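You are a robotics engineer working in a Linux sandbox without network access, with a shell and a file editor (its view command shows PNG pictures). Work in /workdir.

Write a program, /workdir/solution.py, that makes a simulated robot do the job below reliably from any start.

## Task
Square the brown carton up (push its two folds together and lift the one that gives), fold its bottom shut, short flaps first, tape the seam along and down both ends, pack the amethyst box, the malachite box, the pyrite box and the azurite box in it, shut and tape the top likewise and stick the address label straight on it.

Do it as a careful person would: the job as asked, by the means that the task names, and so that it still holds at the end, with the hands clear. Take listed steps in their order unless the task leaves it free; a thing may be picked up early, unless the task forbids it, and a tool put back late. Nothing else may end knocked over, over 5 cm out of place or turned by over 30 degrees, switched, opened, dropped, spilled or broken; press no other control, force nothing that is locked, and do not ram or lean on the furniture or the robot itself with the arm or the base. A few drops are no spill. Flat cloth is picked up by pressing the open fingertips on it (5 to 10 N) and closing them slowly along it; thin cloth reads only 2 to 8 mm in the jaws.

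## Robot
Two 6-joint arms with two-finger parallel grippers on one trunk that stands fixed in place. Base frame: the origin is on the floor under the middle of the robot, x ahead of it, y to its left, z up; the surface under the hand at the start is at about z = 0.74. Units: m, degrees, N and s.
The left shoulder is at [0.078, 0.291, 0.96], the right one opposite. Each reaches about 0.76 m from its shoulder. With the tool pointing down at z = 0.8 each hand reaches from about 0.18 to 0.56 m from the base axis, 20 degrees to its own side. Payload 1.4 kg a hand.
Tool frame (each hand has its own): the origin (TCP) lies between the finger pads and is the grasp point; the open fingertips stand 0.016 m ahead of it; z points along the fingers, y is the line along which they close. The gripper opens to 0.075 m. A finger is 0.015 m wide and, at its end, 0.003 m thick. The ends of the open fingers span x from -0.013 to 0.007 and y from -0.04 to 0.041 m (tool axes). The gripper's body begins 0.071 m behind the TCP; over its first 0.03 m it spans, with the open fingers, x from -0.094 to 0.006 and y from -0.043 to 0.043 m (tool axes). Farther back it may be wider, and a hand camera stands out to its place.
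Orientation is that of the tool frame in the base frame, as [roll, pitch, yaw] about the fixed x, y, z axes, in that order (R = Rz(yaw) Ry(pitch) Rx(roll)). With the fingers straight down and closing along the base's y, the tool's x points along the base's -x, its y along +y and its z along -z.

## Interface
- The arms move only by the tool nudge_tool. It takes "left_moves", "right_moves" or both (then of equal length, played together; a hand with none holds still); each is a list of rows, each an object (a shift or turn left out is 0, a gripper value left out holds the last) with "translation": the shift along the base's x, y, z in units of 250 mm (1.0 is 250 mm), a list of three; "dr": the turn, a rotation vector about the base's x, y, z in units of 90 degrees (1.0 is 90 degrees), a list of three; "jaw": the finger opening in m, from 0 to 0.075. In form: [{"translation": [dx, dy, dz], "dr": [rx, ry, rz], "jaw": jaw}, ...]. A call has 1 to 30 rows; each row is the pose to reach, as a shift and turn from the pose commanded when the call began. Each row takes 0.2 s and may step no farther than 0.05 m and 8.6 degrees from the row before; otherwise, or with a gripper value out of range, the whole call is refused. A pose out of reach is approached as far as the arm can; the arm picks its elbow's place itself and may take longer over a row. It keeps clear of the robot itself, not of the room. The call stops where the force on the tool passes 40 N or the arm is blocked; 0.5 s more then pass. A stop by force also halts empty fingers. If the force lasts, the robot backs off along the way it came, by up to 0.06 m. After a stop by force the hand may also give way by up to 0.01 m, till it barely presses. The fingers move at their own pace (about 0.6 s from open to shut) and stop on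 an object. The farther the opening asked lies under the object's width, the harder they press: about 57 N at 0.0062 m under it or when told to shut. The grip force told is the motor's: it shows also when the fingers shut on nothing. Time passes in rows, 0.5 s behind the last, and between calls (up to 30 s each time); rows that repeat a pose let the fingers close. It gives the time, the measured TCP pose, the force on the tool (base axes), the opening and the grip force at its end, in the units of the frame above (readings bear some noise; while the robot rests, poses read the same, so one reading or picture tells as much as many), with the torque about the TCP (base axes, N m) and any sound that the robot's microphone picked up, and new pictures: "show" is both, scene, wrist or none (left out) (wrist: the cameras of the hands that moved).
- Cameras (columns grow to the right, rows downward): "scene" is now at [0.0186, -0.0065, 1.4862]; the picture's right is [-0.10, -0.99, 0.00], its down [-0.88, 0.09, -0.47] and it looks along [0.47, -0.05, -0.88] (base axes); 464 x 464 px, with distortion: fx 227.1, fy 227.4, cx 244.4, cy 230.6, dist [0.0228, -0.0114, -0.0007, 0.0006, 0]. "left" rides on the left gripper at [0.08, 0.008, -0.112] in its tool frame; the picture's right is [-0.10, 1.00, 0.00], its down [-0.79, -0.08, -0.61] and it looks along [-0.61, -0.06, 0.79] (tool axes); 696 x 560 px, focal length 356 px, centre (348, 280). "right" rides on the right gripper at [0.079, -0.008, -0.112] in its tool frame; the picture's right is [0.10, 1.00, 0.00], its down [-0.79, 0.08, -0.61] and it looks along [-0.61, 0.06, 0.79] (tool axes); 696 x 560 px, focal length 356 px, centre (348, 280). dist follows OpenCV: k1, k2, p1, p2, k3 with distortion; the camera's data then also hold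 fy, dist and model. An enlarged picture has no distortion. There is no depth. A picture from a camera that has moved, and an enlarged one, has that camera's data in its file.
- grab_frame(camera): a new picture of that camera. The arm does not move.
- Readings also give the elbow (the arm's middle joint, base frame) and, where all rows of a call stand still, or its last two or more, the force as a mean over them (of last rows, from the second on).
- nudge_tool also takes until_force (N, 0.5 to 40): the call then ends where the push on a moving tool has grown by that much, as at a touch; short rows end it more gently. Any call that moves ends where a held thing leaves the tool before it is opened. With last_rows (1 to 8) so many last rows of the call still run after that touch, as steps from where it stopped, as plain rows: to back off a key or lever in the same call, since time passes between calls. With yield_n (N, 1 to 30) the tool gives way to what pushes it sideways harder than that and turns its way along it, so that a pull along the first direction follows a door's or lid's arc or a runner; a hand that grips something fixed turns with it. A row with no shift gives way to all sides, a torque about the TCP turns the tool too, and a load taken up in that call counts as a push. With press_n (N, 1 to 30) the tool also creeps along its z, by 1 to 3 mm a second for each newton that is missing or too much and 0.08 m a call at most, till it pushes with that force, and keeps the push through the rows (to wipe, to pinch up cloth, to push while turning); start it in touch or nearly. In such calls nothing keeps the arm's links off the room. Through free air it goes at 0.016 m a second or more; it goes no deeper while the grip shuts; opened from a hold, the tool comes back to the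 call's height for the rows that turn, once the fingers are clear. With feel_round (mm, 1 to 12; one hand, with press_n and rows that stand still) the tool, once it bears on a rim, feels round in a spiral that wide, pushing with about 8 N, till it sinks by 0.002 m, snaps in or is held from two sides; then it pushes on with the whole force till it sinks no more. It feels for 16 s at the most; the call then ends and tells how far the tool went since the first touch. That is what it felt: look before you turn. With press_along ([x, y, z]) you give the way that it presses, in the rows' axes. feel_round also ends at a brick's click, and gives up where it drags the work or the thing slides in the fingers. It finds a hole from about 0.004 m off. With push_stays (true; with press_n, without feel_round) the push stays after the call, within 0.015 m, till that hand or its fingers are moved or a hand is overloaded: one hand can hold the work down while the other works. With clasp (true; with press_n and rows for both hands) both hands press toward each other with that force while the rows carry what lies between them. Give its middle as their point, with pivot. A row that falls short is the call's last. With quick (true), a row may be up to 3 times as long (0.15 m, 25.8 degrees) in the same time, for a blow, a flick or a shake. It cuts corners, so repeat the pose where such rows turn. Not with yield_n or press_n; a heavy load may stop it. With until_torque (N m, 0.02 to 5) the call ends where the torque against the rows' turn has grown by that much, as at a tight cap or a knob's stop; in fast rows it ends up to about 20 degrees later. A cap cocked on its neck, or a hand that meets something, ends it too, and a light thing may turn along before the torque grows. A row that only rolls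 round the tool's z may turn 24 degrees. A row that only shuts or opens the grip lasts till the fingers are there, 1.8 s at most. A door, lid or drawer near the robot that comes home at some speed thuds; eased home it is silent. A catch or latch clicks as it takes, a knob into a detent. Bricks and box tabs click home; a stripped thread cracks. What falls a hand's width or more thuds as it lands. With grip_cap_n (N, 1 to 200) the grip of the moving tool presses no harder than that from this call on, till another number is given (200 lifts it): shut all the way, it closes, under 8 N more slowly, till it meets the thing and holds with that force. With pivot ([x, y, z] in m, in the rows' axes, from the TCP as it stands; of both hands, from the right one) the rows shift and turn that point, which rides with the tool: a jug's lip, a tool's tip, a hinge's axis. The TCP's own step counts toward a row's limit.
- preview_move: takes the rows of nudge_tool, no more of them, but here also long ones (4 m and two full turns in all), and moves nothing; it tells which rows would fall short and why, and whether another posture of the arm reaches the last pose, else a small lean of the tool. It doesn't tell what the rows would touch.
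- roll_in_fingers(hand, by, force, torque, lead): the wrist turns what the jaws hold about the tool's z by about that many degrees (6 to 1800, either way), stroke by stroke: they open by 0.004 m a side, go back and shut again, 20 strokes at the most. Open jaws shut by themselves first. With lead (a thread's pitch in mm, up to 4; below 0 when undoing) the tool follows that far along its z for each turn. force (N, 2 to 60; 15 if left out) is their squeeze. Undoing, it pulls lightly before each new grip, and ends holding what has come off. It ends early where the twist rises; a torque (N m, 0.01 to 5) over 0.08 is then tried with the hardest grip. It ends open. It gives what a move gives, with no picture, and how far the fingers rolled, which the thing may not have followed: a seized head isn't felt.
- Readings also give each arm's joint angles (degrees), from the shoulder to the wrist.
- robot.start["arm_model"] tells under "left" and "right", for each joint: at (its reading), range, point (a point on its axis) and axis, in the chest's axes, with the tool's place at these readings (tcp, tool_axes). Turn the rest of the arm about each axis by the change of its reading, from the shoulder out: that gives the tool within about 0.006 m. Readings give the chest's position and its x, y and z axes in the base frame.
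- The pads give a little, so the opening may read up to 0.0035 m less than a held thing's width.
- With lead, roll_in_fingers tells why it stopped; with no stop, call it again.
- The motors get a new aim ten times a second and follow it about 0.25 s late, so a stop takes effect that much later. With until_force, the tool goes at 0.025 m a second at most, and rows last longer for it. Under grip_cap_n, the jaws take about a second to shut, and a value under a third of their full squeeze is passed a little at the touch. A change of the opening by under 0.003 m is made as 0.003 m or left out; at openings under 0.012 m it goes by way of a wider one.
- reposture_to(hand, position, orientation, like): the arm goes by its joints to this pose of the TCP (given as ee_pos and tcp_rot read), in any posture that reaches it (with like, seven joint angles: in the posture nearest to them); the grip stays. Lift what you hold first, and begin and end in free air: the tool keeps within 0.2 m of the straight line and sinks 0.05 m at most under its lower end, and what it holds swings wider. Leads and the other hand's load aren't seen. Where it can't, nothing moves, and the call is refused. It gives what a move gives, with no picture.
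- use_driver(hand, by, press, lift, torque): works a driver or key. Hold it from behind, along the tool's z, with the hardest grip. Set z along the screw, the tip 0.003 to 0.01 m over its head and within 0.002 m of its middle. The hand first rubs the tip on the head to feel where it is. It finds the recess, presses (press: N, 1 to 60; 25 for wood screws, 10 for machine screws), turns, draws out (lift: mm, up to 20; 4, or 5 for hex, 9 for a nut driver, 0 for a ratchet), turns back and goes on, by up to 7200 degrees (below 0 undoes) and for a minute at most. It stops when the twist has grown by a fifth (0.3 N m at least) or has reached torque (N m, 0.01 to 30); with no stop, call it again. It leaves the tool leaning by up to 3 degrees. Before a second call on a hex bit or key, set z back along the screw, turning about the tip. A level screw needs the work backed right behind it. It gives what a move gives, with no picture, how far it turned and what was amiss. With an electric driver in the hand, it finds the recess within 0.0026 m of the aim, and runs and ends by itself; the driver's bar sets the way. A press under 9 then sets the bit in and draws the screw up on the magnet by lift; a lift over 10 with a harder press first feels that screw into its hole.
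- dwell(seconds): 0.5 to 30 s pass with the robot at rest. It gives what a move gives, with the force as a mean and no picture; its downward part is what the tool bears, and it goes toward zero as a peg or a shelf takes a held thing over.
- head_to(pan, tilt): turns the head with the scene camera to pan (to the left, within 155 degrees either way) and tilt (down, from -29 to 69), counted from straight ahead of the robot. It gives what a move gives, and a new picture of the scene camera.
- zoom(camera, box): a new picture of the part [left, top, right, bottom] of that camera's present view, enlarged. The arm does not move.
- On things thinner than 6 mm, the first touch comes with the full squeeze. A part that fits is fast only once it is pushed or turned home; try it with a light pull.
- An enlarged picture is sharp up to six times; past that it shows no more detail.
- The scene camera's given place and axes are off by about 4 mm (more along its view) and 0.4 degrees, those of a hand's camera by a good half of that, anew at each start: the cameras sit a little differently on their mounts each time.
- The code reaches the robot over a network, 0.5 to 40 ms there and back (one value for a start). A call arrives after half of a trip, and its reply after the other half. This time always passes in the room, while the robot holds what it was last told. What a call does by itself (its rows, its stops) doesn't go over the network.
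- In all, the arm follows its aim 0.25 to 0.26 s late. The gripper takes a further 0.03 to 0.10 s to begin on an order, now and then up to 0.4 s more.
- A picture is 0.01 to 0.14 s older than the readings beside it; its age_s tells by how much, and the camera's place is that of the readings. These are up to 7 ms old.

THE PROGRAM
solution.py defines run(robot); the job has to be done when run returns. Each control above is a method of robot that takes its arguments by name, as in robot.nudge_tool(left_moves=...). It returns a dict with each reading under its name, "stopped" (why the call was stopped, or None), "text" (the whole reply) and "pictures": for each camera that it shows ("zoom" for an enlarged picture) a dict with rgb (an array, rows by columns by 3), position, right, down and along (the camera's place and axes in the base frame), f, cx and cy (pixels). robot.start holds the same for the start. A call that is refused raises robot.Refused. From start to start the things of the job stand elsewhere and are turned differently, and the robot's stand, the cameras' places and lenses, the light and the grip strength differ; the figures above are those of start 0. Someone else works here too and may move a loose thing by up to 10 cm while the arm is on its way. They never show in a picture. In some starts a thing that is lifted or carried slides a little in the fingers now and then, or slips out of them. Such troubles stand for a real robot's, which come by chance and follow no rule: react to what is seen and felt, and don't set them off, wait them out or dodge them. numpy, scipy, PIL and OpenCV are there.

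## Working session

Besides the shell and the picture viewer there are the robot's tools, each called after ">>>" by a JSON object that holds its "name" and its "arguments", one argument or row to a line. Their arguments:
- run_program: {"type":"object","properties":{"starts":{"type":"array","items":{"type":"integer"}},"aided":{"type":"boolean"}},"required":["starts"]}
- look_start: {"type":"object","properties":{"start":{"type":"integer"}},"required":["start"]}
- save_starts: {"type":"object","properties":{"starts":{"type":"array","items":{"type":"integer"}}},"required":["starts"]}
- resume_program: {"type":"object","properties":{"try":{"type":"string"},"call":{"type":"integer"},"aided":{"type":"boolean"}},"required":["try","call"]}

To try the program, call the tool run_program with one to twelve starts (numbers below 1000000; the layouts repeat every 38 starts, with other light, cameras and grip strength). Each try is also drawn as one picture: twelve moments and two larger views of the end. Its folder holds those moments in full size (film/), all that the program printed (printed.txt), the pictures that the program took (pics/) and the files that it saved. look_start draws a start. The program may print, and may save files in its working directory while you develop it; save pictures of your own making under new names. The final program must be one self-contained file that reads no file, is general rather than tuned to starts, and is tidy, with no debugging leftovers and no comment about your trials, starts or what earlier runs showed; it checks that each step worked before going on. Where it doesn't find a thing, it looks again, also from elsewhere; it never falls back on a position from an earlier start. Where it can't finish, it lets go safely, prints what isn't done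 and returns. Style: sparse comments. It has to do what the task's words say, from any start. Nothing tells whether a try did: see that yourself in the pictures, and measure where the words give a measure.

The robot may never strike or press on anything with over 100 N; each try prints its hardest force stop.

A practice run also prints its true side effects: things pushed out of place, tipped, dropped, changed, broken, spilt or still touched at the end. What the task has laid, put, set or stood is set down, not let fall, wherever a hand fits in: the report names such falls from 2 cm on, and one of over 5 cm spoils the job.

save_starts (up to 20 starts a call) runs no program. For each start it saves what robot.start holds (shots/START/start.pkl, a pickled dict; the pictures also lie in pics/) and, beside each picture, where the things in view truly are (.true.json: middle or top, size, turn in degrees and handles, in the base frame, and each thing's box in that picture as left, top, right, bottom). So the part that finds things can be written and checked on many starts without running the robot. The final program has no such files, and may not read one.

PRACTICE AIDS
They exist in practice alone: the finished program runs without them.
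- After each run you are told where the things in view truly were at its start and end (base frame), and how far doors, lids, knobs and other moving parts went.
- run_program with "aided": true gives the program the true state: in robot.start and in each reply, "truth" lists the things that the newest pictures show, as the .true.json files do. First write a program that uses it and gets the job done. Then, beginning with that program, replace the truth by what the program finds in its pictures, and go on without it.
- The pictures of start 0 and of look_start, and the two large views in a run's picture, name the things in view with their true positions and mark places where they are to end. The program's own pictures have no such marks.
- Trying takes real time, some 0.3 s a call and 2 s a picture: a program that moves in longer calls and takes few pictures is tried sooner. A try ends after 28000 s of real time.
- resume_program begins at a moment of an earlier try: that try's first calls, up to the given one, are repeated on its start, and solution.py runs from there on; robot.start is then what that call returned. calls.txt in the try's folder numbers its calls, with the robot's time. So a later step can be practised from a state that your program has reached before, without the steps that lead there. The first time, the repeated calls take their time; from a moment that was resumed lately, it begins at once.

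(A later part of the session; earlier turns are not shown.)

>>> {"name": "run_program", "arguments": {
  "starts": [228,230,231,233,234,236,237,239,240,242,243,245]
}}

```text
start 228: the program ran to its end; ended at 1594 s after 846 calls; force stops 0; side effects: none; picture: runs/122_start228/film.png
truly, at the start (base frame, m): brown carton middle [0.355, -0.125, 0.742], turned -83.0 degrees; amethyst box middle [0.255, 0.045, 0.757], turned -91.0 degrees; brown carton inside top [0.313, -0.13, 0.813], turned -83.0 degrees; malachite box middle [0.302, 0.14, 0.757], turned 43.0 degrees; pyrite box middle [0.398, 0.086, 0.757], turned -17.0 degrees; azurite box middle [0.509, 0.182, 0.757], turned -46.0 degrees; address label middle [0.527, -0.007, 0.815], turned -74.0 degrees; brown carton left bottom flap middle [0.271, -0.1, 0.748], turned to 0.0 degrees (shut 90.0, open 0.0); brown carton left wall middle [0.351, -0.09, 0.748], turned to 2.0 degrees (shut 90.0, open 0.0); brown carton front bottom flap middle [0.272, -0.135, 0.742], turned to 0.0 degrees (shut 90.0, open 0.0); brown carton left top flap middle [0.43, -0.079, 0.748], turned to 0.0 degrees (shut 90.0, open 0.0); brown carton front top flap middle [0.438, -0.114, 0.742], turned to 0.0 degrees (shut 90.0, open 0.0); brown carton back wall middle [0.373, -0.263, 0.751], turned to 178.0 degrees (shut 90.0, open 0.0); brown carton back bottom flap middle [0.29, -0.274, 0.751], turned to 0.0 degrees (shut 90.0, open 0.0); brown carton back top flap middle [0.457, -0.252, 0.751], turned to 0.0 degrees (shut 90.0, open 0.0); label feeder middle [0.552, 0.0, 0.777], turned -74.0 degrees
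truly, at the end (base frame, m): brown carton middle [0.377, -0.187, 0.79], turned -61.0 degrees; address label middle [0.332, -0.206, 0.84], turned -149.0 degrees; brown carton back wall middle [0.254, -0.262, 0.79], turned to 92.0 degrees (shut 90.0, open 0.0); brown carton back top flap middle [0.285, -0.244, 0.838], turned to 90.6 degrees (shut 90.0, open 0.0); brown carton right top flap middle [0.349, -0.288, 0.827], turned to 101.8 degrees (shut 90.0, open 0.0); brown carton right wall middle [0.367, -0.318, 0.79], turned to 88.0 degrees (shut 90.0, open 0.0); brown carton back bottom flap middle [0.285, -0.244, 0.742], turned to 90.0 degrees (shut 90.0, open 0.0); brown carton front top flap middle [0.345, -0.205, 0.838], turned to 90.7 degrees (shut 90.0, open 0.0); brown carton left top flap middle [0.281, -0.161, 0.827], turned to 100.8 degrees (shut 90.0, open 0.0); brown carton left wall middle [0.263, -0.131, 0.79], turned to 88.0 degrees (shut 90.0, open 0.0); red tape gun middle [0.512, -0.542, 0.769], turned 4.0 degrees
truly, parts that move: brown carton left bottom flap turns from 90 (shut) to 0 (open) degrees: 0 at the start, 0 to 166.9 on the way, 89.7 at the end; brown carton left wall turns from 90 (shut) to 0 (open) degrees: 2 at the start, 2 to 135 on the way, 88 at the end; brown carton front bottom flap turns from 90 (shut) to 0 (open) degrees: 0 at the start, 0 to 90.7 on the way, 90 at the end; brown carton left top flap turns from 90 (shut) to 0 (open) degrees: 0 at the start, 0 to 160.8 on the way, 100.8 at the end; brown carton front top flap turns from 90 (shut) to 0 (open) degrees: 0 at the start, -1 to 90.9 on the way, 90.7 at the end; brown carton back wall turns from 90 (shut) to 0 (open) degrees: 178 at the start, 45 to 178 on the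 way, 92 at the end; brown carton back bottom flap turns from 90 (shut) to 0 (open) degrees: 0 at the start, -9.8 to 90.6 on the way, 90 at the end; brown carton back top flap turns from 90 (shut) to 0 (open) degrees: 0 at the start, -8.9 to 90.9 on the way, 90.6 at the end
tape one end (top): a move ended early: stopped in row 1 (right hand): the held thing left the tool; the commanded pose is now the measured one
tape the other end (top): a move ended early: stopped in row 4 (right hand): the held thing left the tool; the commanded pose is now the measured one
All done.

start 230: the program ran to its end; ended at 1192 s after 629 calls; force stops 0; side effects: none; picture: runs/122_start230/film.png
truly, at the start (base frame, m): brown carton middle [0.508, -0.002, 0.742], turned -87.0 degrees; amethyst box middle [0.393, 0.181, 0.757], turned -93.0 degrees; brown carton inside top [0.466, -0.005, 0.813], turned -87.0 degrees; malachite box middle [0.57, 0.215, 0.757], turned -116.0 degrees; pyrite box middle [0.414, 0.374, 0.757], turned -112.0 degrees; azurite box middle [0.421, 0.263, 0.757], turned -8.0 degrees; address label middle [0.672, 0.23, 0.815], turned -108.0 degrees; brown carton front bottom flap middle [0.425, -0.007, 0.742], turned to 0.0 degrees (shut 90.0, open 0.0); brown carton back bottom flap middle [0.432, -0.147, 0.751], turned to 0.0 degrees (shut 90.0, open 0.0); brown carton left bottom flap middle [0.427, 0.028, 0.748], turned to 0.0 degrees (shut 90.0, open 0.0); brown carton back wall middle [0.516, -0.142, 0.751], turned to 178.0 degrees (shut 90.0, open 0.0); brown carton left wall middle [0.507, 0.033, 0.748], turned to 2.0 degrees (shut 90.0, open 0.0); brown carton left top flap middle [0.586, 0.037, 0.748], turned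 to 0.0 degrees (shut 90.0, open 0.0); brown carton front top flap middle [0.592, 0.002, 0.742], turned to 0.0 degrees (shut 90.0, open 0.0); brown carton back top flap middle [0.6, -0.138, 0.751], turned to 0.0 degrees (shut 90.0, open 0.0); label feeder middle [0.696, 0.223, 0.777], turned -108.0 degrees
truly, at the end (base frame, m): address label middle [0.453, -0.033, 0.839], turned -173.0 degrees
truly, parts that move: brown carton front bottom flap turns from 90 (shut) to 0 (open) degrees: 0 at the start, 0 to 91.2 on the way, 90 at the end; brown carton back bottom flap turns from 90 (shut) to 0 (open) degrees: 0 at the start, -9.8 to 91.2 on the way, 90 at the end; brown carton left bottom flap turns from 90 (shut) to 0 (open) degrees: 0 at the start, 0 to 167.1 on the way, 89.7 at the end; brown carton back wall turns from 90 (shut) to 0 (open) degrees: 178 at the start, 45 to 178 on the way, 90.1 at the end; brown carton left wall turns from 90 (shut) to 0 (open) degrees: 2 at the start, 2 to 135 on the way, 89.9 at the end; brown carton left top flap turns from 90 (shut) to 0 (open) degrees: 0 at the start, 0 to 167.2 on the way, 102 at the end; brown carton front top flap turns from 90 (shut) to 0 (open) degrees: 0 at the start, 0 to 91.2 on the way, 91.2 at the end; brown carton back top flap turns from 90 (shut) to 0 (open) degrees: 0 at the start, -0.4 to 91.1 on the way, 91.1 at the end
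All done.

start 231: the program ran to its end; ended at 1345 s after 709 calls; force stops 0; side effects: none; picture: runs/122_start231/film.png
truly, at the start (base frame, m): amethyst box middle [0.411, 0.28, 0.757], turned -79.0 degrees; brown carton inside top [0.394, -0.096, 0.813], turned -101.0 degrees; malachite box middle [0.339, 0.076, 0.757], turned 13.0 degrees; pyrite box middle [0.433, 0.075, 0.757], turned -85.0 degrees; azurite box middle [0.511, 0.119, 0.757], turned -2.0 degrees; address label middle [0.611, 0.027, 0.815], turned -90.0 degrees; brown carton front bottom flap middle [0.353, -0.088, 0.742], turned to 0.0 degrees (shut 90.0, open 0.0); brown carton left bottom flap middle [0.364, -0.055, 0.748], turned to 0.0 degrees (shut 90.0, open 0.0); brown carton back bottom flap middle [0.326, -0.226, 0.751], turned to 0.0 degrees (shut 90.0, open 0.0); brown carton left wall middle [0.442, -0.07, 0.748], turned to 2.0 degrees (shut 90.0, open 0.0); brown carton back wall middle [0.409, -0.242, 0.751], turned to 178.0 degrees (shut 90.0, open 0.0); brown carton left top flap middle [0.521, -0.085, 0.748], turned to 0.0 degrees (shut 90.0, open 0.0); brown carton front top flap middle [0.518, -0.12, 0.742], turned to 0.0 degrees (shut 90.0, open 0.0); brown carton back top flap middle [0.491, -0.258, 0.751], turned to 0.0 degrees (shut 90.0, open 0.0)
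truly, at the end (base frame, m): brown carton middle [0.415, -0.1, 0.79], turned -72.0 degrees; address label middle [0.37, -0.108, 0.84], turned -161.0 degrees; brown carton right wall middle [0.38, -0.224, 0.79], turned to 89.3 degrees (shut 90.0, open 0.0); brown carton right top flap middle [0.369, -0.191, 0.827], turned to 102.0 degrees (shut 90.0, open 0.0); brown carton back wall middle [0.279, -0.146, 0.79], turned to 90.7 degrees (shut 90.0, open 0.0); brown carton back top flap middle [0.313, -0.135, 0.837], turned to 91.0 degrees (shut 90.0, open 0.0)
truly, parts that move: brown carton front bottom flap turns from 90 (shut) to 0 (open) degrees: 0 at the start, 0 to 91 on the way, 90 at the end; brown carton left bottom flap turns from 90 (shut) to 0 (open) degrees: 0 at the start, 0 to 166.9 on the way, 89.7 at the end; brown carton back bottom flap turns from 90 (shut) to 0 (open) degrees: 0 at the start, -10.7 to 91.3 on the way, 90 at the end; brown carton left wall turns from 90 (shut) to 0 (open) degrees: 2 at the start, 2 to 135 on the way, 89.3 at the end; brown carton back wall turns from 90 (shut) to 0 (open) degrees: 178 at the start, 45 to 178 on the way, 90.7 at the end; brown carton left top flap turns from 90 (shut) to 0 (open) degrees: 0 at the start, 0 to 165 on the way, 100.1 at the end; brown carton front top flap turns from 90 (shut) to 0 (open) degrees: 0 at the start, -3.2 to 91 on the way, 90.9 at the end; brown carton back top flap turns from 90 (shut) to 0 (open) degrees: 0 at the start, -9.2 to 91.3 on the way, 91 at the end
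All done.

start 233: the program ran to its end; ended at 1378 s after 730 calls; force stops 0; side effects: none; picture: runs/122_start233/film.png
truly, at the start (base frame, m): brown carton middle [0.43, -0.167, 0.742], turned -114.0 degrees; amethyst box middle [0.354, 0.035, 0.757], turned -78.0 degrees; brown carton inside top [0.392, -0.149, 0.813], turned -114.0 degrees; malachite box middle [0.306, 0.141, 0.757], turned 119.0 degrees; pyrite box middle [0.466, 0.047, 0.757], turned -21.0 degrees; azurite box middle [0.398, 0.19, 0.757], turned 116.0 degrees; address label middle [0.577, 0.094, 0.815], turned -77.0 degrees; brown carton front bottom flap middle [0.354, -0.132, 0.742], turned to 0.0 degrees (shut 90.0, open 0.0); brown carton left bottom flap middle [0.372, -0.102, 0.748], turned to 0.0 degrees (shut 90.0, open 0.0); brown carton back bottom flap middle [0.296, -0.26, 0.751], turned to 0.0 degrees (shut 90.0, open 0.0); brown carton left wall middle [0.445, -0.135, 0.748], turned to 2.0 degrees (shut 90.0, open 0.0); brown carton back wall middle [0.373, -0.294, 0.751], turned to 178.0 degrees (shut 90.0, open 0.0); brown carton left top flap middle [0.518, -0.168, 0.748], turned to 0.0 degrees (shut 90.0, open 0.0); brown carton front top flap middle [0.507, -0.201, 0.742], turned to 0.0 degrees (shut 90.0, open 0.0); brown carton back top flap middle [0.449, -0.329, 0.751], turned to 0.0 degrees (shut 90.0, open 0.0); label feeder middle [0.602, 0.099, 0.777], turned -77.0 degrees
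truly, at the end (base frame, m): brown carton middle [0.418, -0.102, 0.79], turned -74.0 degrees; address label middle [0.367, -0.123, 0.84], turned -168.0 degrees; brown carton right wall middle [0.381, -0.227, 0.79], turned to 87.4 degrees (shut 90.0, open 0.0); brown carton right top flap middle [0.369, -0.194, 0.827], turned to 100.8 degrees (shut 90.0, open 0.0); brown carton back wall middle [0.282, -0.148, 0.79], turned to 92.6 degrees (shut 90.0, open 0.0); brown carton back top flap middle [0.317, -0.138, 0.838], turned to 90.5 degrees (shut 90.0, open 0.0); red tape gun middle [0.511, -0.495, 0.769], turned 1.0 degrees
truly, parts that move: brown carton front bottom flap turns from 90 (shut) to 0 (open) degrees: 0 at the start, 0 to 90.6 on the way, 90 at the end; brown carton left bottom flap turns from 90 (shut) to 0 (open) degrees: 0 at the start, 0 to 166.4 on the way, 89.7 at the end; brown carton back bottom flap turns from 90 (shut) to 0 (open) degrees: 0 at the start, -8.9 to 90.6 on the way, 90 at the end; brown carton left wall turns from 90 (shut) to 0 (open) degrees: 2 at the start, 2 to 135 on the way, 87.4 at the end; brown carton back wall turns from 90 (shut) to 0 (open) degrees: 178 at the start, 45 to 178 on the way, 92.6 at the end; brown carton left top flap turns from 90 (shut) to 0 (open) degrees: 0 at the start, 0 to 162.1 on the way, 98.9 at the end; brown carton front top flap turns from 90 (shut) to 0 (open) degrees: 0 at the start, -0.3 to 90.7 on the way, 90.6 at the end; brown carton back top flap turns from 90 (shut) to 0 (open) degrees: 0 at the start, -10.2 to 90.7 on the way, 90.5 at the end
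square the carton up: the amethyst box has moved
tape the other end (top): a move ended early: stopped in row 4 (right hand): the held thing left the tool; the commanded pose is now the measured one
All done.

start 234: the program ran to its end; ended at 1302 s after 706 calls; force stops 0; side effects: none; picture: runs/122_start234/film.png
truly, at the start (base frame, m): brown carton middle [0.313, -0.12, 0.742], turned -81.0 degrees; amethyst box middle [0.19, 0.047, 0.757], turned -79.0 degrees; brown carton inside top [0.272, -0.126, 0.813], turned -81.0 degrees; malachite box middle [0.204, 0.197, 0.757], turned 155.0 degrees; pyrite box middle [0.31, 0.086, 0.757], turned 56.0 degrees; azurite box middle [0.32, 0.24, 0.757], turned 73.0 degrees; address label middle [0.469, 0.095, 0.815], turned -102.0 degrees; brown carton left wall middle [0.308, -0.085, 0.748], turned to 2.0 degrees (shut 90.0, open 0.0); brown carton left top flap middle [0.387, -0.073, 0.748], turned to 0.0 degrees (shut 90.0, open 0.0); brown carton left bottom flap middle [0.229, -0.097, 0.748], turned to 0.0 degrees (shut 90.0, open 0.0); brown carton front top flap middle [0.396, -0.107, 0.742], turned to 0.0 degrees (shut 90.0, open 0.0); brown carton front bottom flap middle [0.23, -0.132, 0.742], turned to 0.0 degrees (shut 90.0, open 0.0); brown carton back wall middle [0.334, -0.258, 0.751], turned to 178.0 degrees (shut 90.0, open 0.0); brown carton back top flap middle [0.417, -0.246, 0.751], turned to 0.0 degrees (shut 90.0, open 0.0); brown carton back bottom flap middle [0.251, -0.271, 0.751], turned to 0.0 degrees (shut 90.0, open 0.0); label feeder middle [0.494, 0.089, 0.777], turned -102.0 degrees
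truly, at the end (base frame, m): address label middle [0.386, -0.109, 0.84], turned -180.0 degrees; brown carton right wall middle [0.36, -0.208, 0.79], turned to 89.3 degrees (shut 90.0, open 0.0); red tape gun middle [0.467, -0.503, 0.769], turned -9.0 degrees; brown carton right top flap middle [0.36, -0.173, 0.826], turned to 102.4 degrees (shut 90.0, open 0.0); brown carton back top flap middle [0.325, -0.102, 0.837], turned to 91.0 degrees (shut 90.0, open 0.0); brown carton back wall middle [0.289, -0.102, 0.79], turned to 90.7 degrees (shut 90.0, open 0.0)
truly, parts that move: brown carton left wall turns from 90 (shut) to 0 (open) degrees: 2 at the start, 2 to 135 on the way, 89.3 at the end; brown carton left top flap turns from 90 (shut) to 0 (open) degrees: 0 at the start, 0 to 164.8 on the way, 102.5 at the end; brown carton left bottom flap turns from 90 (shut) to 0 (open) degrees: 0 at the start, 0 to 166 on the way, 89.7 at the end; brown carton front top flap turns from 90 (shut) to 0 (open) degrees: 0 at the start, -0.3 to 91.2 on the way, 91.1 at the end; brown carton front bottom flap turns from 90 (shut) to 0 (open) degrees: 0 at the start, -0.1 to 91.1 on the way, 90 at the end; brown carton back wall turns from 90 (shut) to 0 (open) degrees: 178 at the start, 45 to 178 on the way, 90.7 at the end; brown carton back top flap turns from 90 (shut) to 0 (open) degrees: 0 at the start, -10 to 91.1 on the way, 91 at the end; brown carton back bottom flap turns from 90 (shut) to 0 (open) degrees: 0 at the start, -14.5 to 90.9 on the way, 90 at the end
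All done.

start 236: the program ran to its end; ended at 1589 s after 886 calls; force stops 0; side effects: none; picture: runs/122_start236/film.png
truly, at the start (base frame, m): brown carton middle [0.508, -0.171, 0.742], turned -128.0 degrees; amethyst box middle [0.341, 0.006, 0.757], turned -158.0 degrees; brown carton inside top [0.475, -0.145, 0.813], turned -128.0 degrees; malachite box middle [0.364, 0.126, 0.757], turned 101.0 degrees; pyrite box middle [0.522, 0.074, 0.757], turned -105.0 degrees; azurite box middle [0.489, 0.2, 0.757], turned 14.0 degrees; address label middle [0.65, 0.14, 0.815], turned -98.0 degrees; brown carton back bottom flap middle [0.356, -0.229, 0.751], turned to 0.0 degrees (shut 90.0, open 0.0); brown carton front bottom flap middle [0.442, -0.119, 0.742], turned to 0.0 degrees (shut 90.0, open 0.0); brown carton left bottom flap middle [0.467, -0.094, 0.748], turned to 0.0 degrees (shut 90.0, open 0.0); brown carton back wall middle [0.421, -0.281, 0.751], turned to 178.0 degrees (shut 90.0, open 0.0); brown carton left wall middle [0.53, -0.144, 0.748], turned to 2.0 degrees (shut 90.0, open 0.0); brown carton back top flap middle [0.487, -0.333, 0.751], turned to 0.0 degrees (shut 90.0, open 0.0); brown carton front top flap middle [0.574, -0.223, 0.742], turned to 0.0 degrees (shut 90.0, open 0.0); brown carton left top flap middle [0.593, -0.193, 0.748], turned to 0.0 degrees (shut 90.0, open 0.0)
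truly, at the end (base frame, m): brown carton middle [0.452, -0.062, 0.79], turned -88.0 degrees; address label middle [0.362, -0.07, 0.84], turned -176.0 degrees; brown carton right wall middle [0.384, -0.175, 0.79], turned to 87.4 degrees (shut 90.0, open 0.0); brown carton right top flap middle [0.382, -0.139, 0.828], turned to 99.9 degrees (shut 90.0, open 0.0)
truly, parts that move: brown carton back bottom flap turns from 90 (shut) to 0 (open) degrees: 0 at the start, -10.5 to 90.7 on the way, 90 at the end; brown carton front bottom flap turns from 90 (shut) to 0 (open) degrees: 0 at the start, 0 to 90.6 on the way, 90 at the end; brown carton left bottom flap turns from 90 (shut) to 0 (open) degrees: 0 at the start, 0 to 165.2 on the way, 89.7 at the end; brown carton back wall turns from 90 (shut) to 0 (open) degrees: 178 at the start, 45 to 178 on the way, 92.6 at the end; brown carton left wall turns from 90 (shut) to 0 (open) degrees: 2 at the start, 2 to 135 on the way, 87.4 at the end; brown carton back top flap turns from 90 (shut) to 0 (open) degrees: 0 at the start, -10.3 to 90.6 on the way, 90.6 at the end; brown carton front top flap turns from 90 (shut) to 0 (open) degrees: 0 at the start, -1.8 to 90.6 on the way, 90.5 at the end; brown carton left top flap turns from 90 (shut) to 0 (open) degrees: 0 at the start, 0 to 160.5 on the way, 97.5 at the end
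tape the other end (bottom): the tape did not take
tape the other end (bottom): the carton is not as expected
tape the other end (bottom): the tape did not take
All done.

start 237: the program ran to its end; ended at 580 s after 374 calls; force stops 0; side effects: swap gun on the floor; picture: runs/122_start237/film.png
truly, at the start (base frame, m): brown carton middle [0.4, -0.234, 0.742], turned -93.0 degrees; amethyst box middle [0.285, 0.055, 0.757], turned 49.0 degrees; brown carton inside top [0.358, -0.232, 0.813], turned -93.0 degrees; malachite box middle [0.301, 0.181, 0.757], turned -31.0 degrees; pyrite box middle [0.397, 0.066, 0.757], turned 170.0 degrees; azurite box middle [0.424, 0.197, 0.757], turned 70.0 degrees; address label middle [0.524, 0.017, 0.815], turned -78.0 degrees; brown carton left bottom flap middle [0.322, -0.194, 0.748], turned to 0.0 degrees (shut 90.0, open 0.0); brown carton front bottom flap middle [0.316, -0.229, 0.742], turned to 0.0 degrees (shut 90.0, open 0.0); brown carton left wall middle [0.402, -0.199, 0.748], turned to 2.0 degrees (shut 90.0, open 0.0); brown carton left top flap middle [0.482, -0.203, 0.748], turned to 0.0 degrees (shut 90.0, open 0.0); brown carton front top flap middle [0.484, -0.238, 0.742], turned to 0.0 degrees (shut 90.0, open 0.0); brown carton back bottom flap middle [0.309, -0.369, 0.751], turned to 0.0 degrees (shut 90.0, open 0.0); brown carton back wall middle [0.393, -0.373, 0.751], turned to 178.0 degrees (shut 90.0, open 0.0); label feeder middle [0.549, 0.023, 0.777], turned -78.0 degrees; brown carton back top flap middle [0.476, -0.378, 0.751], turned to 0.0 degrees (shut 90.0, open 0.0)
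truly, at the end (base frame, m): brown carton middle [0.276, -0.127, 0.859], turned -90.0 degrees; amethyst box middle [0.285, 0.055, 0.757], turned 49.0 degrees; brown carton inside top [0.348, -0.126, 0.901], turned -90.0 degrees; malachite box middle [0.301, 0.181, 0.757], turned -31.0 degrees; pyrite box middle [0.397, 0.066, 0.757], turned 170.0 degrees; azurite box middle [0.424, 0.197, 0.757], turned 70.0 degrees; address label middle [0.524, 0.017, 0.815], turned -78.0 degrees; brown carton right wall middle [0.348, -0.237, 0.859], turned to 87.2 degrees (shut 90.0, open 0.0); brown carton right bottom flap middle [0.35, -0.202, 0.897], turned to 100.5 degrees (shut 90.0, open 0.0); brown carton right top flap middle [0.348, -0.237, 0.779], turned to -1.1 degrees (shut 90.0, open 0.0); brown carton front bottom flap middle [0.311, -0.126, 0.914], turned to 78.9 degrees (shut 90.0, open 0.0); brown carton front top flap middle [0.276, -0.127, 0.775], turned to -0.2 degrees (shut 90.0, open 0.0); brown carton back bottom flap middle [0.385, -0.133, 0.914], turned to 79.0 degrees (shut 90.0, open 0.0)
truly, parts that move: brown carton left bottom flap turns from 90 (shut) to 0 (open) degrees: 0 at the start, 0 to 165.3 on the way, 100.4 at the end; brown carton front bottom flap turns from 90 (shut) to 0 (open) degrees: 0 at the start, 0 to 90.6 on the way, 78.9 at the end; brown carton left wall turns from 90 (shut) to 0 (open) degrees: 2 at the start, 2 to 135 on the way, 87.2 at the end; brown carton left top flap turns from 90 (shut) to 0 (open) degrees: 0 at the start, 0 to 0 on the way, 0 at the end; brown carton front top flap turns from 90 (shut) to 0 (open) degrees: 0 at the start, -0.6 to 1.2 on the way, -0.2 at the end; brown carton back bottom flap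 turns from 90 (shut) to 0 (open) degrees: 0 at the start, -11.1 to 90.7 on the way, 79 at the end; brown carton back wall turns from 90 (shut) to 0 (open) degrees: 178 at the start, 45 to 178 on the way, 92.8 at the end; brown carton back top flap turns from 90 (shut) to 0 (open) degrees: 0 at the start, 0 to 8.2 on the way, 1.2 at the end
tape one end (bottom): a move ended early: stopped in row 13 (right hand): the held thing left the tool; the commanded pose is now the measured one
tape one end (bottom): not found: tape gun
tape one end (bottom): not found: tape gun
tape one end (bottom): not found: tape gun
tape one end (bottom): not found: tape gun
tape one end (bottom): not found: tape gun
tape one end (bottom): not found: tape gun
tape one end (bottom): not found: tape gun
Not done: tape one end (bottom); turn the carton round (bottom); tape the other end (bottom); turn it upright; pack the boxes; fold the short flaps (top); fold the long flaps (top); tape one end (top); turn the carton round (top); tape the other end (top); stick the label on; put the tape gun back

start 239: the program ran to its end; ended at 1413 s after 746 calls; force stops 0; side effects: none; picture: runs/122_start239/film.png
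truly, at the start (base frame, m): brown carton middle [0.38, -0.185, 0.742], turned -90.0 degrees; amethyst box middle [0.249, 0.028, 0.757], turned -111.0 degrees; brown carton inside top [0.337, -0.185, 0.813], turned -90.0 degrees; malachite box middle [0.266, 0.142, 0.757], turned 55.0 degrees; pyrite box middle [0.377, 0.022, 0.757], turned -93.0 degrees; azurite box middle [0.407, 0.113, 0.757], turned -47.0 degrees; address label middle [0.51, 0.07, 0.815], turned -90.0 degrees; brown carton left bottom flap middle [0.3, -0.15, 0.748], turned to 0.0 degrees (shut 90.0, open 0.0); brown carton left wall middle [0.38, -0.15, 0.748], turned to 2.0 degrees (shut 90.0, open 0.0); brown carton front bottom flap middle [0.296, -0.185, 0.742], turned to 0.0 degrees (shut 90.0, open 0.0); brown carton left top flap middle [0.459, -0.15, 0.748], turned to 0.0 degrees (shut 90.0, open 0.0); brown carton front top flap middle [0.463, -0.185, 0.742], turned to 0.0 degrees (shut 90.0, open 0.0); brown carton back bottom flap middle [0.296, -0.325, 0.751], turned to 0.0 degrees (shut 90.0, open 0.0); brown carton back wall middle [0.38, -0.325, 0.751], turned to 178.0 degrees (shut 90.0, open 0.0); label feeder middle [0.536, 0.07, 0.777], turned -90.0 degrees; brown carton back top flap middle [0.463, -0.325, 0.751], turned to 0.0 degrees (shut 90.0, open 0.0)
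truly, at the end (base frame, m): address label middle [0.41, -0.157, 0.84], turned -162.0 degrees; red tape gun middle [0.428, -0.546, 0.769], turned 11.0 degrees; brown carton back wall middle [0.309, -0.188, 0.79], turned to 91.3 degrees (shut 90.0, open 0.0); brown carton right top flap middle [0.398, -0.235, 0.827], turned to 102.0 degrees (shut 90.0, open 0.0); brown carton right wall middle [0.409, -0.268, 0.79], turned to 88.7 degrees (shut 90.0, open 0.0); brown carton back top flap middle [0.343, -0.178, 0.837], turned to 90.9 degrees (shut 90.0, open 0.0); brown carton front top flap middle [0.412, -0.154, 0.838], turned to 90.9 degrees (shut 90.0, open 0.0); brown carton left top flap middle [0.357, -0.097, 0.827], turned to 101.2 degrees (shut 90.0, open 0.0)
truly, parts that move: brown carton left bottom flap turns from 90 (shut) to 0 (open) degrees: 0 at the start, 0 to 167.6 on the way, 89.7 at the end; brown carton left wall turns from 90 (shut) to 0 (open) degrees: 2 at the start, 2 to 135 on the way, 88.7 at the end; brown carton front bottom flap turns from 90 (shut) to 0 (open) degrees: 0 at the start, 0 to 91 on the way, 90 at the end; brown carton left top flap turns from 90 (shut) to 0 (open) degrees: 0 at the start, 0 to 163.7 on the way, 101.2 at the end; brown carton front top flap turns from 90 (shut) to 0 (open) degrees: 0 at the start, -0.5 to 91 on the way, 90.9 at the end; brown carton back bottom flap turns from 90 (shut) to 0 (open) degrees: 0 at the start, -9.7 to 91.1 on the way, 90 at the end; brown carton back wall turns from 90 (shut) to 0 (open) degrees: 178 at the start, 45 to 178 on the way, 91.3 at the end; brown carton back top flap turns from 90 (shut) to 0 (open) degrees: 0 at the start, -8.6 to 91.1 on the way, 90.9 at the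 end
pack the boxes: the pyrite box has moved
All done.

start 240: the program ran to its end; ended at 1318 s after 694 calls; force stops 0; side effects: none; picture: runs/122_start240/film.png
truly, at the start (base frame, m): brown carton middle [0.352, -0.107, 0.742], turned -70.0 degrees; amethyst box middle [0.287, 0.057, 0.757], turned -172.0 degrees; brown carton inside top [0.312, -0.121, 0.813], turned -70.0 degrees; malachite box middle [0.588, 0.248, 0.757], turned 169.0 degrees; pyrite box middle [0.434, 0.142, 0.757], turned -87.0 degrees; azurite box middle [0.32, 0.168, 0.757], turned 151.0 degrees; address label middle [0.554, 0.106, 0.815], turned -81.0 degrees; brown carton left wall middle [0.34, -0.074, 0.748], turned to 2.0 degrees (shut 90.0, open 0.0); brown carton left bottom flap middle [0.265, -0.101, 0.748], turned to 0.0 degrees (shut 90.0, open 0.0); brown carton front bottom flap middle [0.273, -0.135, 0.742], turned to 0.0 degrees (shut 90.0, open 0.0); brown carton left top flap middle [0.415, -0.047, 0.748], turned to 0.0 degrees (shut 90.0, open 0.0); brown carton front top flap middle [0.431, -0.078, 0.742], turned to 0.0 degrees (shut 90.0, open 0.0); brown carton back wall middle [0.399, -0.239, 0.751], turned to 178.0 degrees (shut 90.0, open 0.0); brown carton back bottom flap middle [0.32, -0.267, 0.751], turned to 0.0 degrees (shut 90.0, open 0.0); brown carton back top flap middle [0.478, -0.21, 0.751], turned to 0.0 degrees (shut 90.0, open 0.0); label feeder middle [0.58, 0.11, 0.777], turned -81.0 degrees
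truly, at the end (base frame, m): brown carton middle [0.41, -0.095, 0.79], turned -63.0 degrees; address label middle [0.367, -0.109, 0.84], turned -150.0 degrees; brown carton back wall middle [0.282, -0.16, 0.79], turned to 90.2 degrees (shut 90.0, open 0.0); brown carton right wall middle [0.394, -0.223, 0.79], turned to 89.8 degrees (shut 90.0, open 0.0); brown carton right top flap middle [0.378, -0.192, 0.826], turned to 103.9 degrees (shut 90.0, open 0.0); brown carton back top flap middle [0.314, -0.144, 0.837], turned to 91.2 degrees (shut 90.0, open 0.0); brown carton front top flap middle [0.378, -0.111, 0.837], turned to 91.3 degrees (shut 90.0, open 0.0)
truly, parts that move: brown carton left wall turns from 90 (shut) to 0 (open) degrees: 2 at the start, 2 to 135 on the way, 89.8 at the end; brown carton left bottom flap turns from 90 (shut) to 0 (open) degrees: 0 at the start, 0 to 166.5 on the way, 89.7 at the end; brown carton front bottom flap turns from 90 (shut) to 0 (open) degrees: 0 at the start, 0 to 91.3 on the way, 90 at the end; brown carton left top flap turns from 90 (shut) to 0 (open) degrees: 0 at the start, 0 to 166.7 on the way, 104.6 at the end; brown carton front top flap turns from 90 (shut) to 0 (open) degrees: 0 at the start, -0.1 to 91.4 on the way, 91.3 at the end; brown carton back wall turns from 90 (shut) to 0 (open) degrees: 178 at the start, 45 to 178 on the way, 90.2 at the end; brown carton back bottom flap turns from 90 (shut) to 0 (open) degrees: 0 at the start, -10.6 to 91.2 on the way, 90 at the end; brown carton back top flap turns from 90 (shut) to 0 (open) degrees: 0 at the start, -10.5 to 91.4 on the way, 91.2 at the end
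All done.

start 242: the program ran to its end; ended at 1391 s after 766 calls; force stops 0; side effects: none; picture: runs/122_start242/film.png
truly, at the start (base frame, m): brown carton middle [0.501, -0.168, 0.742], turned -95.0 degrees; amethyst box middle [0.368, 0.112, 0.757], turned -16.0 degrees; brown carton inside top [0.459, -0.164, 0.813], turned -95.0 degrees; malachite box middle [0.476, 0.094, 0.757], turned -170.0 degrees; pyrite box middle [0.343, -0.071, 0.757], turned -169.0 degrees; azurite box middle [0.475, 0.22, 0.757], turned 54.0 degrees; address label middle [0.645, 0.12, 0.815], turned -73.0 degrees; brown carton left bottom flap middle [0.424, -0.126, 0.748], turned to 0.0 degrees (shut 90.0, open 0.0); brown carton front bottom flap middle [0.417, -0.161, 0.742], turned to 0.0 degrees (shut 90.0, open 0.0); brown carton left wall middle [0.504, -0.133, 0.748], turned to 2.0 degrees (shut 90.0, open 0.0); brown carton back bottom flap middle [0.406, -0.3, 0.751], turned to 0.0 degrees (shut 90.0, open 0.0); brown carton back wall middle [0.489, -0.307, 0.751], turned to 178.0 degrees (shut 90.0, open 0.0); brown carton left top flap middle [0.583, -0.14, 0.748], turned to 0.0 degrees (shut 90.0, open 0.0); brown carton front top flap middle [0.584, -0.175, 0.742], turned to 0.0 degrees (shut 90.0, open 0.0); label feeder middle [0.67, 0.128, 0.777], turned -73.0 degrees; brown carton back top flap middle [0.573, -0.314, 0.751], turned to 0.0 degrees (shut 90.0, open 0.0)
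truly, at the end (base frame, m): address label middle [0.416, -0.068, 0.841], turned -156.0 degrees; red tape gun middle [0.509, -0.527, 0.769], turned 3.0 degrees
truly, parts that move: brown carton left bottom flap turns from 90 (shut) to 0 (open) degrees: 0 at the start, 0 to 165.8 on the way, 89.7 at the end; brown carton front bottom flap turns from 90 (shut) to 0 (open) degrees: 0 at the start, -1.5 to 90.6 on the way, 90 at the end; brown carton left wall turns from 90 (shut) to 0 (open) degrees: 2 at the start, 2 to 135 on the way, 87.3 at the end; brown carton back bottom flap turns from 90 (shut) to 0 (open) degrees: 0 at the start, -13.2 to 90.5 on the way, 90 at the end; brown carton back wall turns from 90 (shut) to 0 (open) degrees: 178 at the start, 45 to 178 on the way, 92.7 at the end; brown carton left top flap turns from 90 (shut) to 0 (open) degrees: 0 at the start, 0 to 161.2 on the way, 97.9 at the end; brown carton front top flap turns from 90 (shut) to 0 (open) degrees: 0 at the start, -0.2 to 90.6 on the way, 90.3 at the end; brown carton back top flap turns from 90 (shut) to 0 (open) degrees: 0 at the start, -12.1 to 89.4 on the way, 89.3 at the end
tape the other end (bottom): a move ended early: stopped in row 4 (right hand): the held thing left the tool; the commanded pose is now the measured one
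All done.

start 243: the program ran to its end; ended at 1439 s after 763 calls; force stops 0; side effects: none; picture: runs/122_start243/film.png
truly, at the start (base frame, m): brown carton middle [0.442, -0.148, 0.742], turned -100.0 degrees; amethyst box middle [0.335, 0.022, 0.757], turned -85.0 degrees; brown carton inside top [0.4, -0.14, 0.813], turned -100.0 degrees; malachite box middle [0.368, 0.12, 0.757], turned -17.0 degrees; pyrite box middle [0.48, 0.015, 0.757], turned -81.0 degrees; azurite box middle [0.4, 0.223, 0.757], turned -121.0 degrees; address label middle [0.56, 0.07, 0.815], turned -90.0 degrees; brown carton left bottom flap middle [0.369, -0.099, 0.748], turned to 0.0 degrees (shut 90.0, open 0.0); brown carton front bottom flap middle [0.359, -0.133, 0.742], turned to 0.0 degrees (shut 90.0, open 0.0); brown carton left wall middle [0.448, -0.113, 0.748], turned to 2.0 degrees (shut 90.0, open 0.0); brown carton back bottom flap middle [0.334, -0.27, 0.751], turned to 0.0 degrees (shut 90.0, open 0.0); brown carton back wall middle [0.416, -0.286, 0.751], turned to 178.0 degrees (shut 90.0, open 0.0); brown carton left top flap middle [0.527, -0.128, 0.748], turned to 0.0 degrees (shut 90.0, open 0.0); brown carton front top flap middle [0.524, -0.163, 0.742], turned to 0.0 degrees (shut 90.0, open 0.0); brown carton back top flap middle [0.499, -0.301, 0.751], turned to 0.0 degrees (shut 90.0, open 0.0); label feeder middle [0.586, 0.07, 0.777], turned -90.0 degrees
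truly, at the end (base frame, m): brown carton middle [0.42, -0.142, 0.79], turned -70.0 degrees; address label middle [0.366, -0.157, 0.84], turned -158.0 degrees; brown carton back wall middle [0.284, -0.188, 0.79], turned to 88.7 degrees (shut 90.0, open 0.0); brown carton right wall middle [0.389, -0.265, 0.79], turned to 91.3 degrees (shut 90.0, open 0.0); brown carton right top flap middle [0.378, -0.232, 0.826], turned to 103.2 degrees (shut 90.0, open 0.0); brown carton back top flap middle [0.318, -0.176, 0.838], turned to 90.8 degrees (shut 90.0, open 0.0); red tape gun middle [0.461, -0.554, 0.769], turned 12.0 degrees; brown carton front top flap middle [0.387, -0.154, 0.837], turned to 90.9 degrees (shut 90.0, open 0.0); brown carton left top flap middle [0.326, -0.098, 0.828], turned to 100.4 degrees (shut 90.0, open 0.0)
truly, parts that move: brown carton left bottom flap turns from 90 (shut) to 0 (open) degrees: 0 at the start, 0 to 167 on the way, 89.7 at the end; brown carton front bottom flap turns from 90 (shut) to 0 (open) degrees: 0 at the start, 0 to 90.8 on the way, 90 at the end; brown carton left wall turns from 90 (shut) to 0 (open) degrees: 2 at the start, 2 to 135 on the way, 91.3 at the end; brown carton back bottom flap turns from 90 (shut) to 0 (open) degrees: 0 at the start, -11 to 90.9 on the way, 90 at the end; brown carton back wall turns from 90 (shut) to 0 (open) degrees: 178 at the start, 45 to 178 on the way, 88.7 at the end; brown carton left top flap turns from 90 (shut) to 0 (open) degrees: 0 at the start, 0 to 163.1 on the way, 100.4 at the end; brown carton front top flap turns from 90 (shut) to 0 (open) degrees: 0 at the start, -2.5 to 91 on the way, 90.9 at the end; brown carton back top flap turns from 90 (shut) to 0 (open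) degrees: 0 at the start, -8.6 to 91 on the way, 90.8 at the end
tape one end (bottom): a move ended early: stopped in row 24 (right hand): the held thing left the tool; the commanded pose is now the measured one
All done.

start 245: the program ran to its end; ended at 1360 s after 746 calls; force stops 0; side effects: none; picture: runs/122_start245/film.png
truly, at the start (base frame, m): brown carton middle [0.288, 0.007, 0.742], turned -67.0 degrees; amethyst box middle [0.247, 0.242, 0.757], turned 76.0 degrees; brown carton inside top [0.249, -0.01, 0.813], turned -67.0 degrees; malachite box middle [0.347, 0.206, 0.757], turned 162.0 degrees; pyrite box middle [0.402, 0.34, 0.757], turned -166.0 degrees; azurite box middle [0.299, 0.334, 0.757], turned -10.0 degrees; address label middle [0.437, 0.221, 0.815], turned -90.0 degrees; brown carton left wall middle [0.274, 0.039, 0.748], turned to 2.0 degrees (shut 90.0, open 0.0); brown carton left bottom flap middle [0.2, 0.007, 0.748], turned to 0.0 degrees (shut 90.0, open 0.0); brown carton left top flap middle [0.347, 0.071, 0.748], turned to 0.0 degrees (shut 90.0, open 0.0); brown carton front bottom flap middle [0.211, -0.026, 0.742], turned to 0.0 degrees (shut 90.0, open 0.0); brown carton front top flap middle [0.365, 0.04, 0.742], turned to 0.0 degrees (shut 90.0, open 0.0); brown carton back wall middle [0.344, -0.121, 0.751], turned to 178.0 degrees (shut 90.0, open 0.0); brown carton back bottom flap middle [0.267, -0.155, 0.751], turned to 0.0 degrees (shut 90.0, open 0.0); brown carton back top flap middle [0.42, -0.088, 0.751], turned to 0.0 degrees (shut 90.0, open 0.0); label feeder middle [0.463, 0.221, 0.777], turned -90.0 degrees
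truly, at the end (base frame, m): brown carton middle [0.427, -0.037, 0.79], turned -62.0 degrees; address label middle [0.374, -0.056, 0.84], turned -148.0 degrees; red tape gun middle [0.386, -0.329, 0.769], turned 6.0 degrees; brown carton back wall middle [0.301, -0.106, 0.79], turned to 90.3 degrees (shut 90.0, open 0.0); brown carton right wall middle [0.415, -0.165, 0.79], turned to 89.7 degrees (shut 90.0, open 0.0); brown carton right top flap middle [0.398, -0.134, 0.833], turned to 92.5 degrees (shut 90.0, open 0.0); brown carton back top flap middle [0.332, -0.089, 0.838], turned to 90.5 degrees (shut 90.0, open 0.0)
truly, parts that move: brown carton left wall turns from 90 (shut) to 0 (open) degrees: 2 at the start, 2 to 135 on the way, 89.7 at the end; brown carton left bottom flap turns from 90 (shut) to 0 (open) degrees: 0 at the start, 0 to 164.3 on the way, 89.7 at the end; brown carton left top flap turns from 90 (shut) to 0 (open) degrees: 0 at the start, 0 to 165.4 on the way, 100.4 at the end; brown carton front bottom flap turns from 90 (shut) to 0 (open) degrees: 0 at the start, 0 to 91 on the way, 90 at the end; brown carton front top flap turns from 90 (shut) to 0 (open) degrees: 0 at the start, -2.2 to 90.7 on the way, 90.5 at the end; brown carton back wall turns from 90 (shut) to 0 (open) degrees: 178 at the start, 45 to 178 on the way, 90.3 at the end; brown carton back bottom flap turns from 90 (shut) to 0 (open) degrees: 0 at the start, -9 to 90.8 on the way, 90 at the end; brown carton back top flap turns from 90 (shut) to 0 (open) degrees: 0 at the start, -7.1 to 90.6 on the way, 90.5 at the end
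square the carton up: something lies under the fingers
All done.
```

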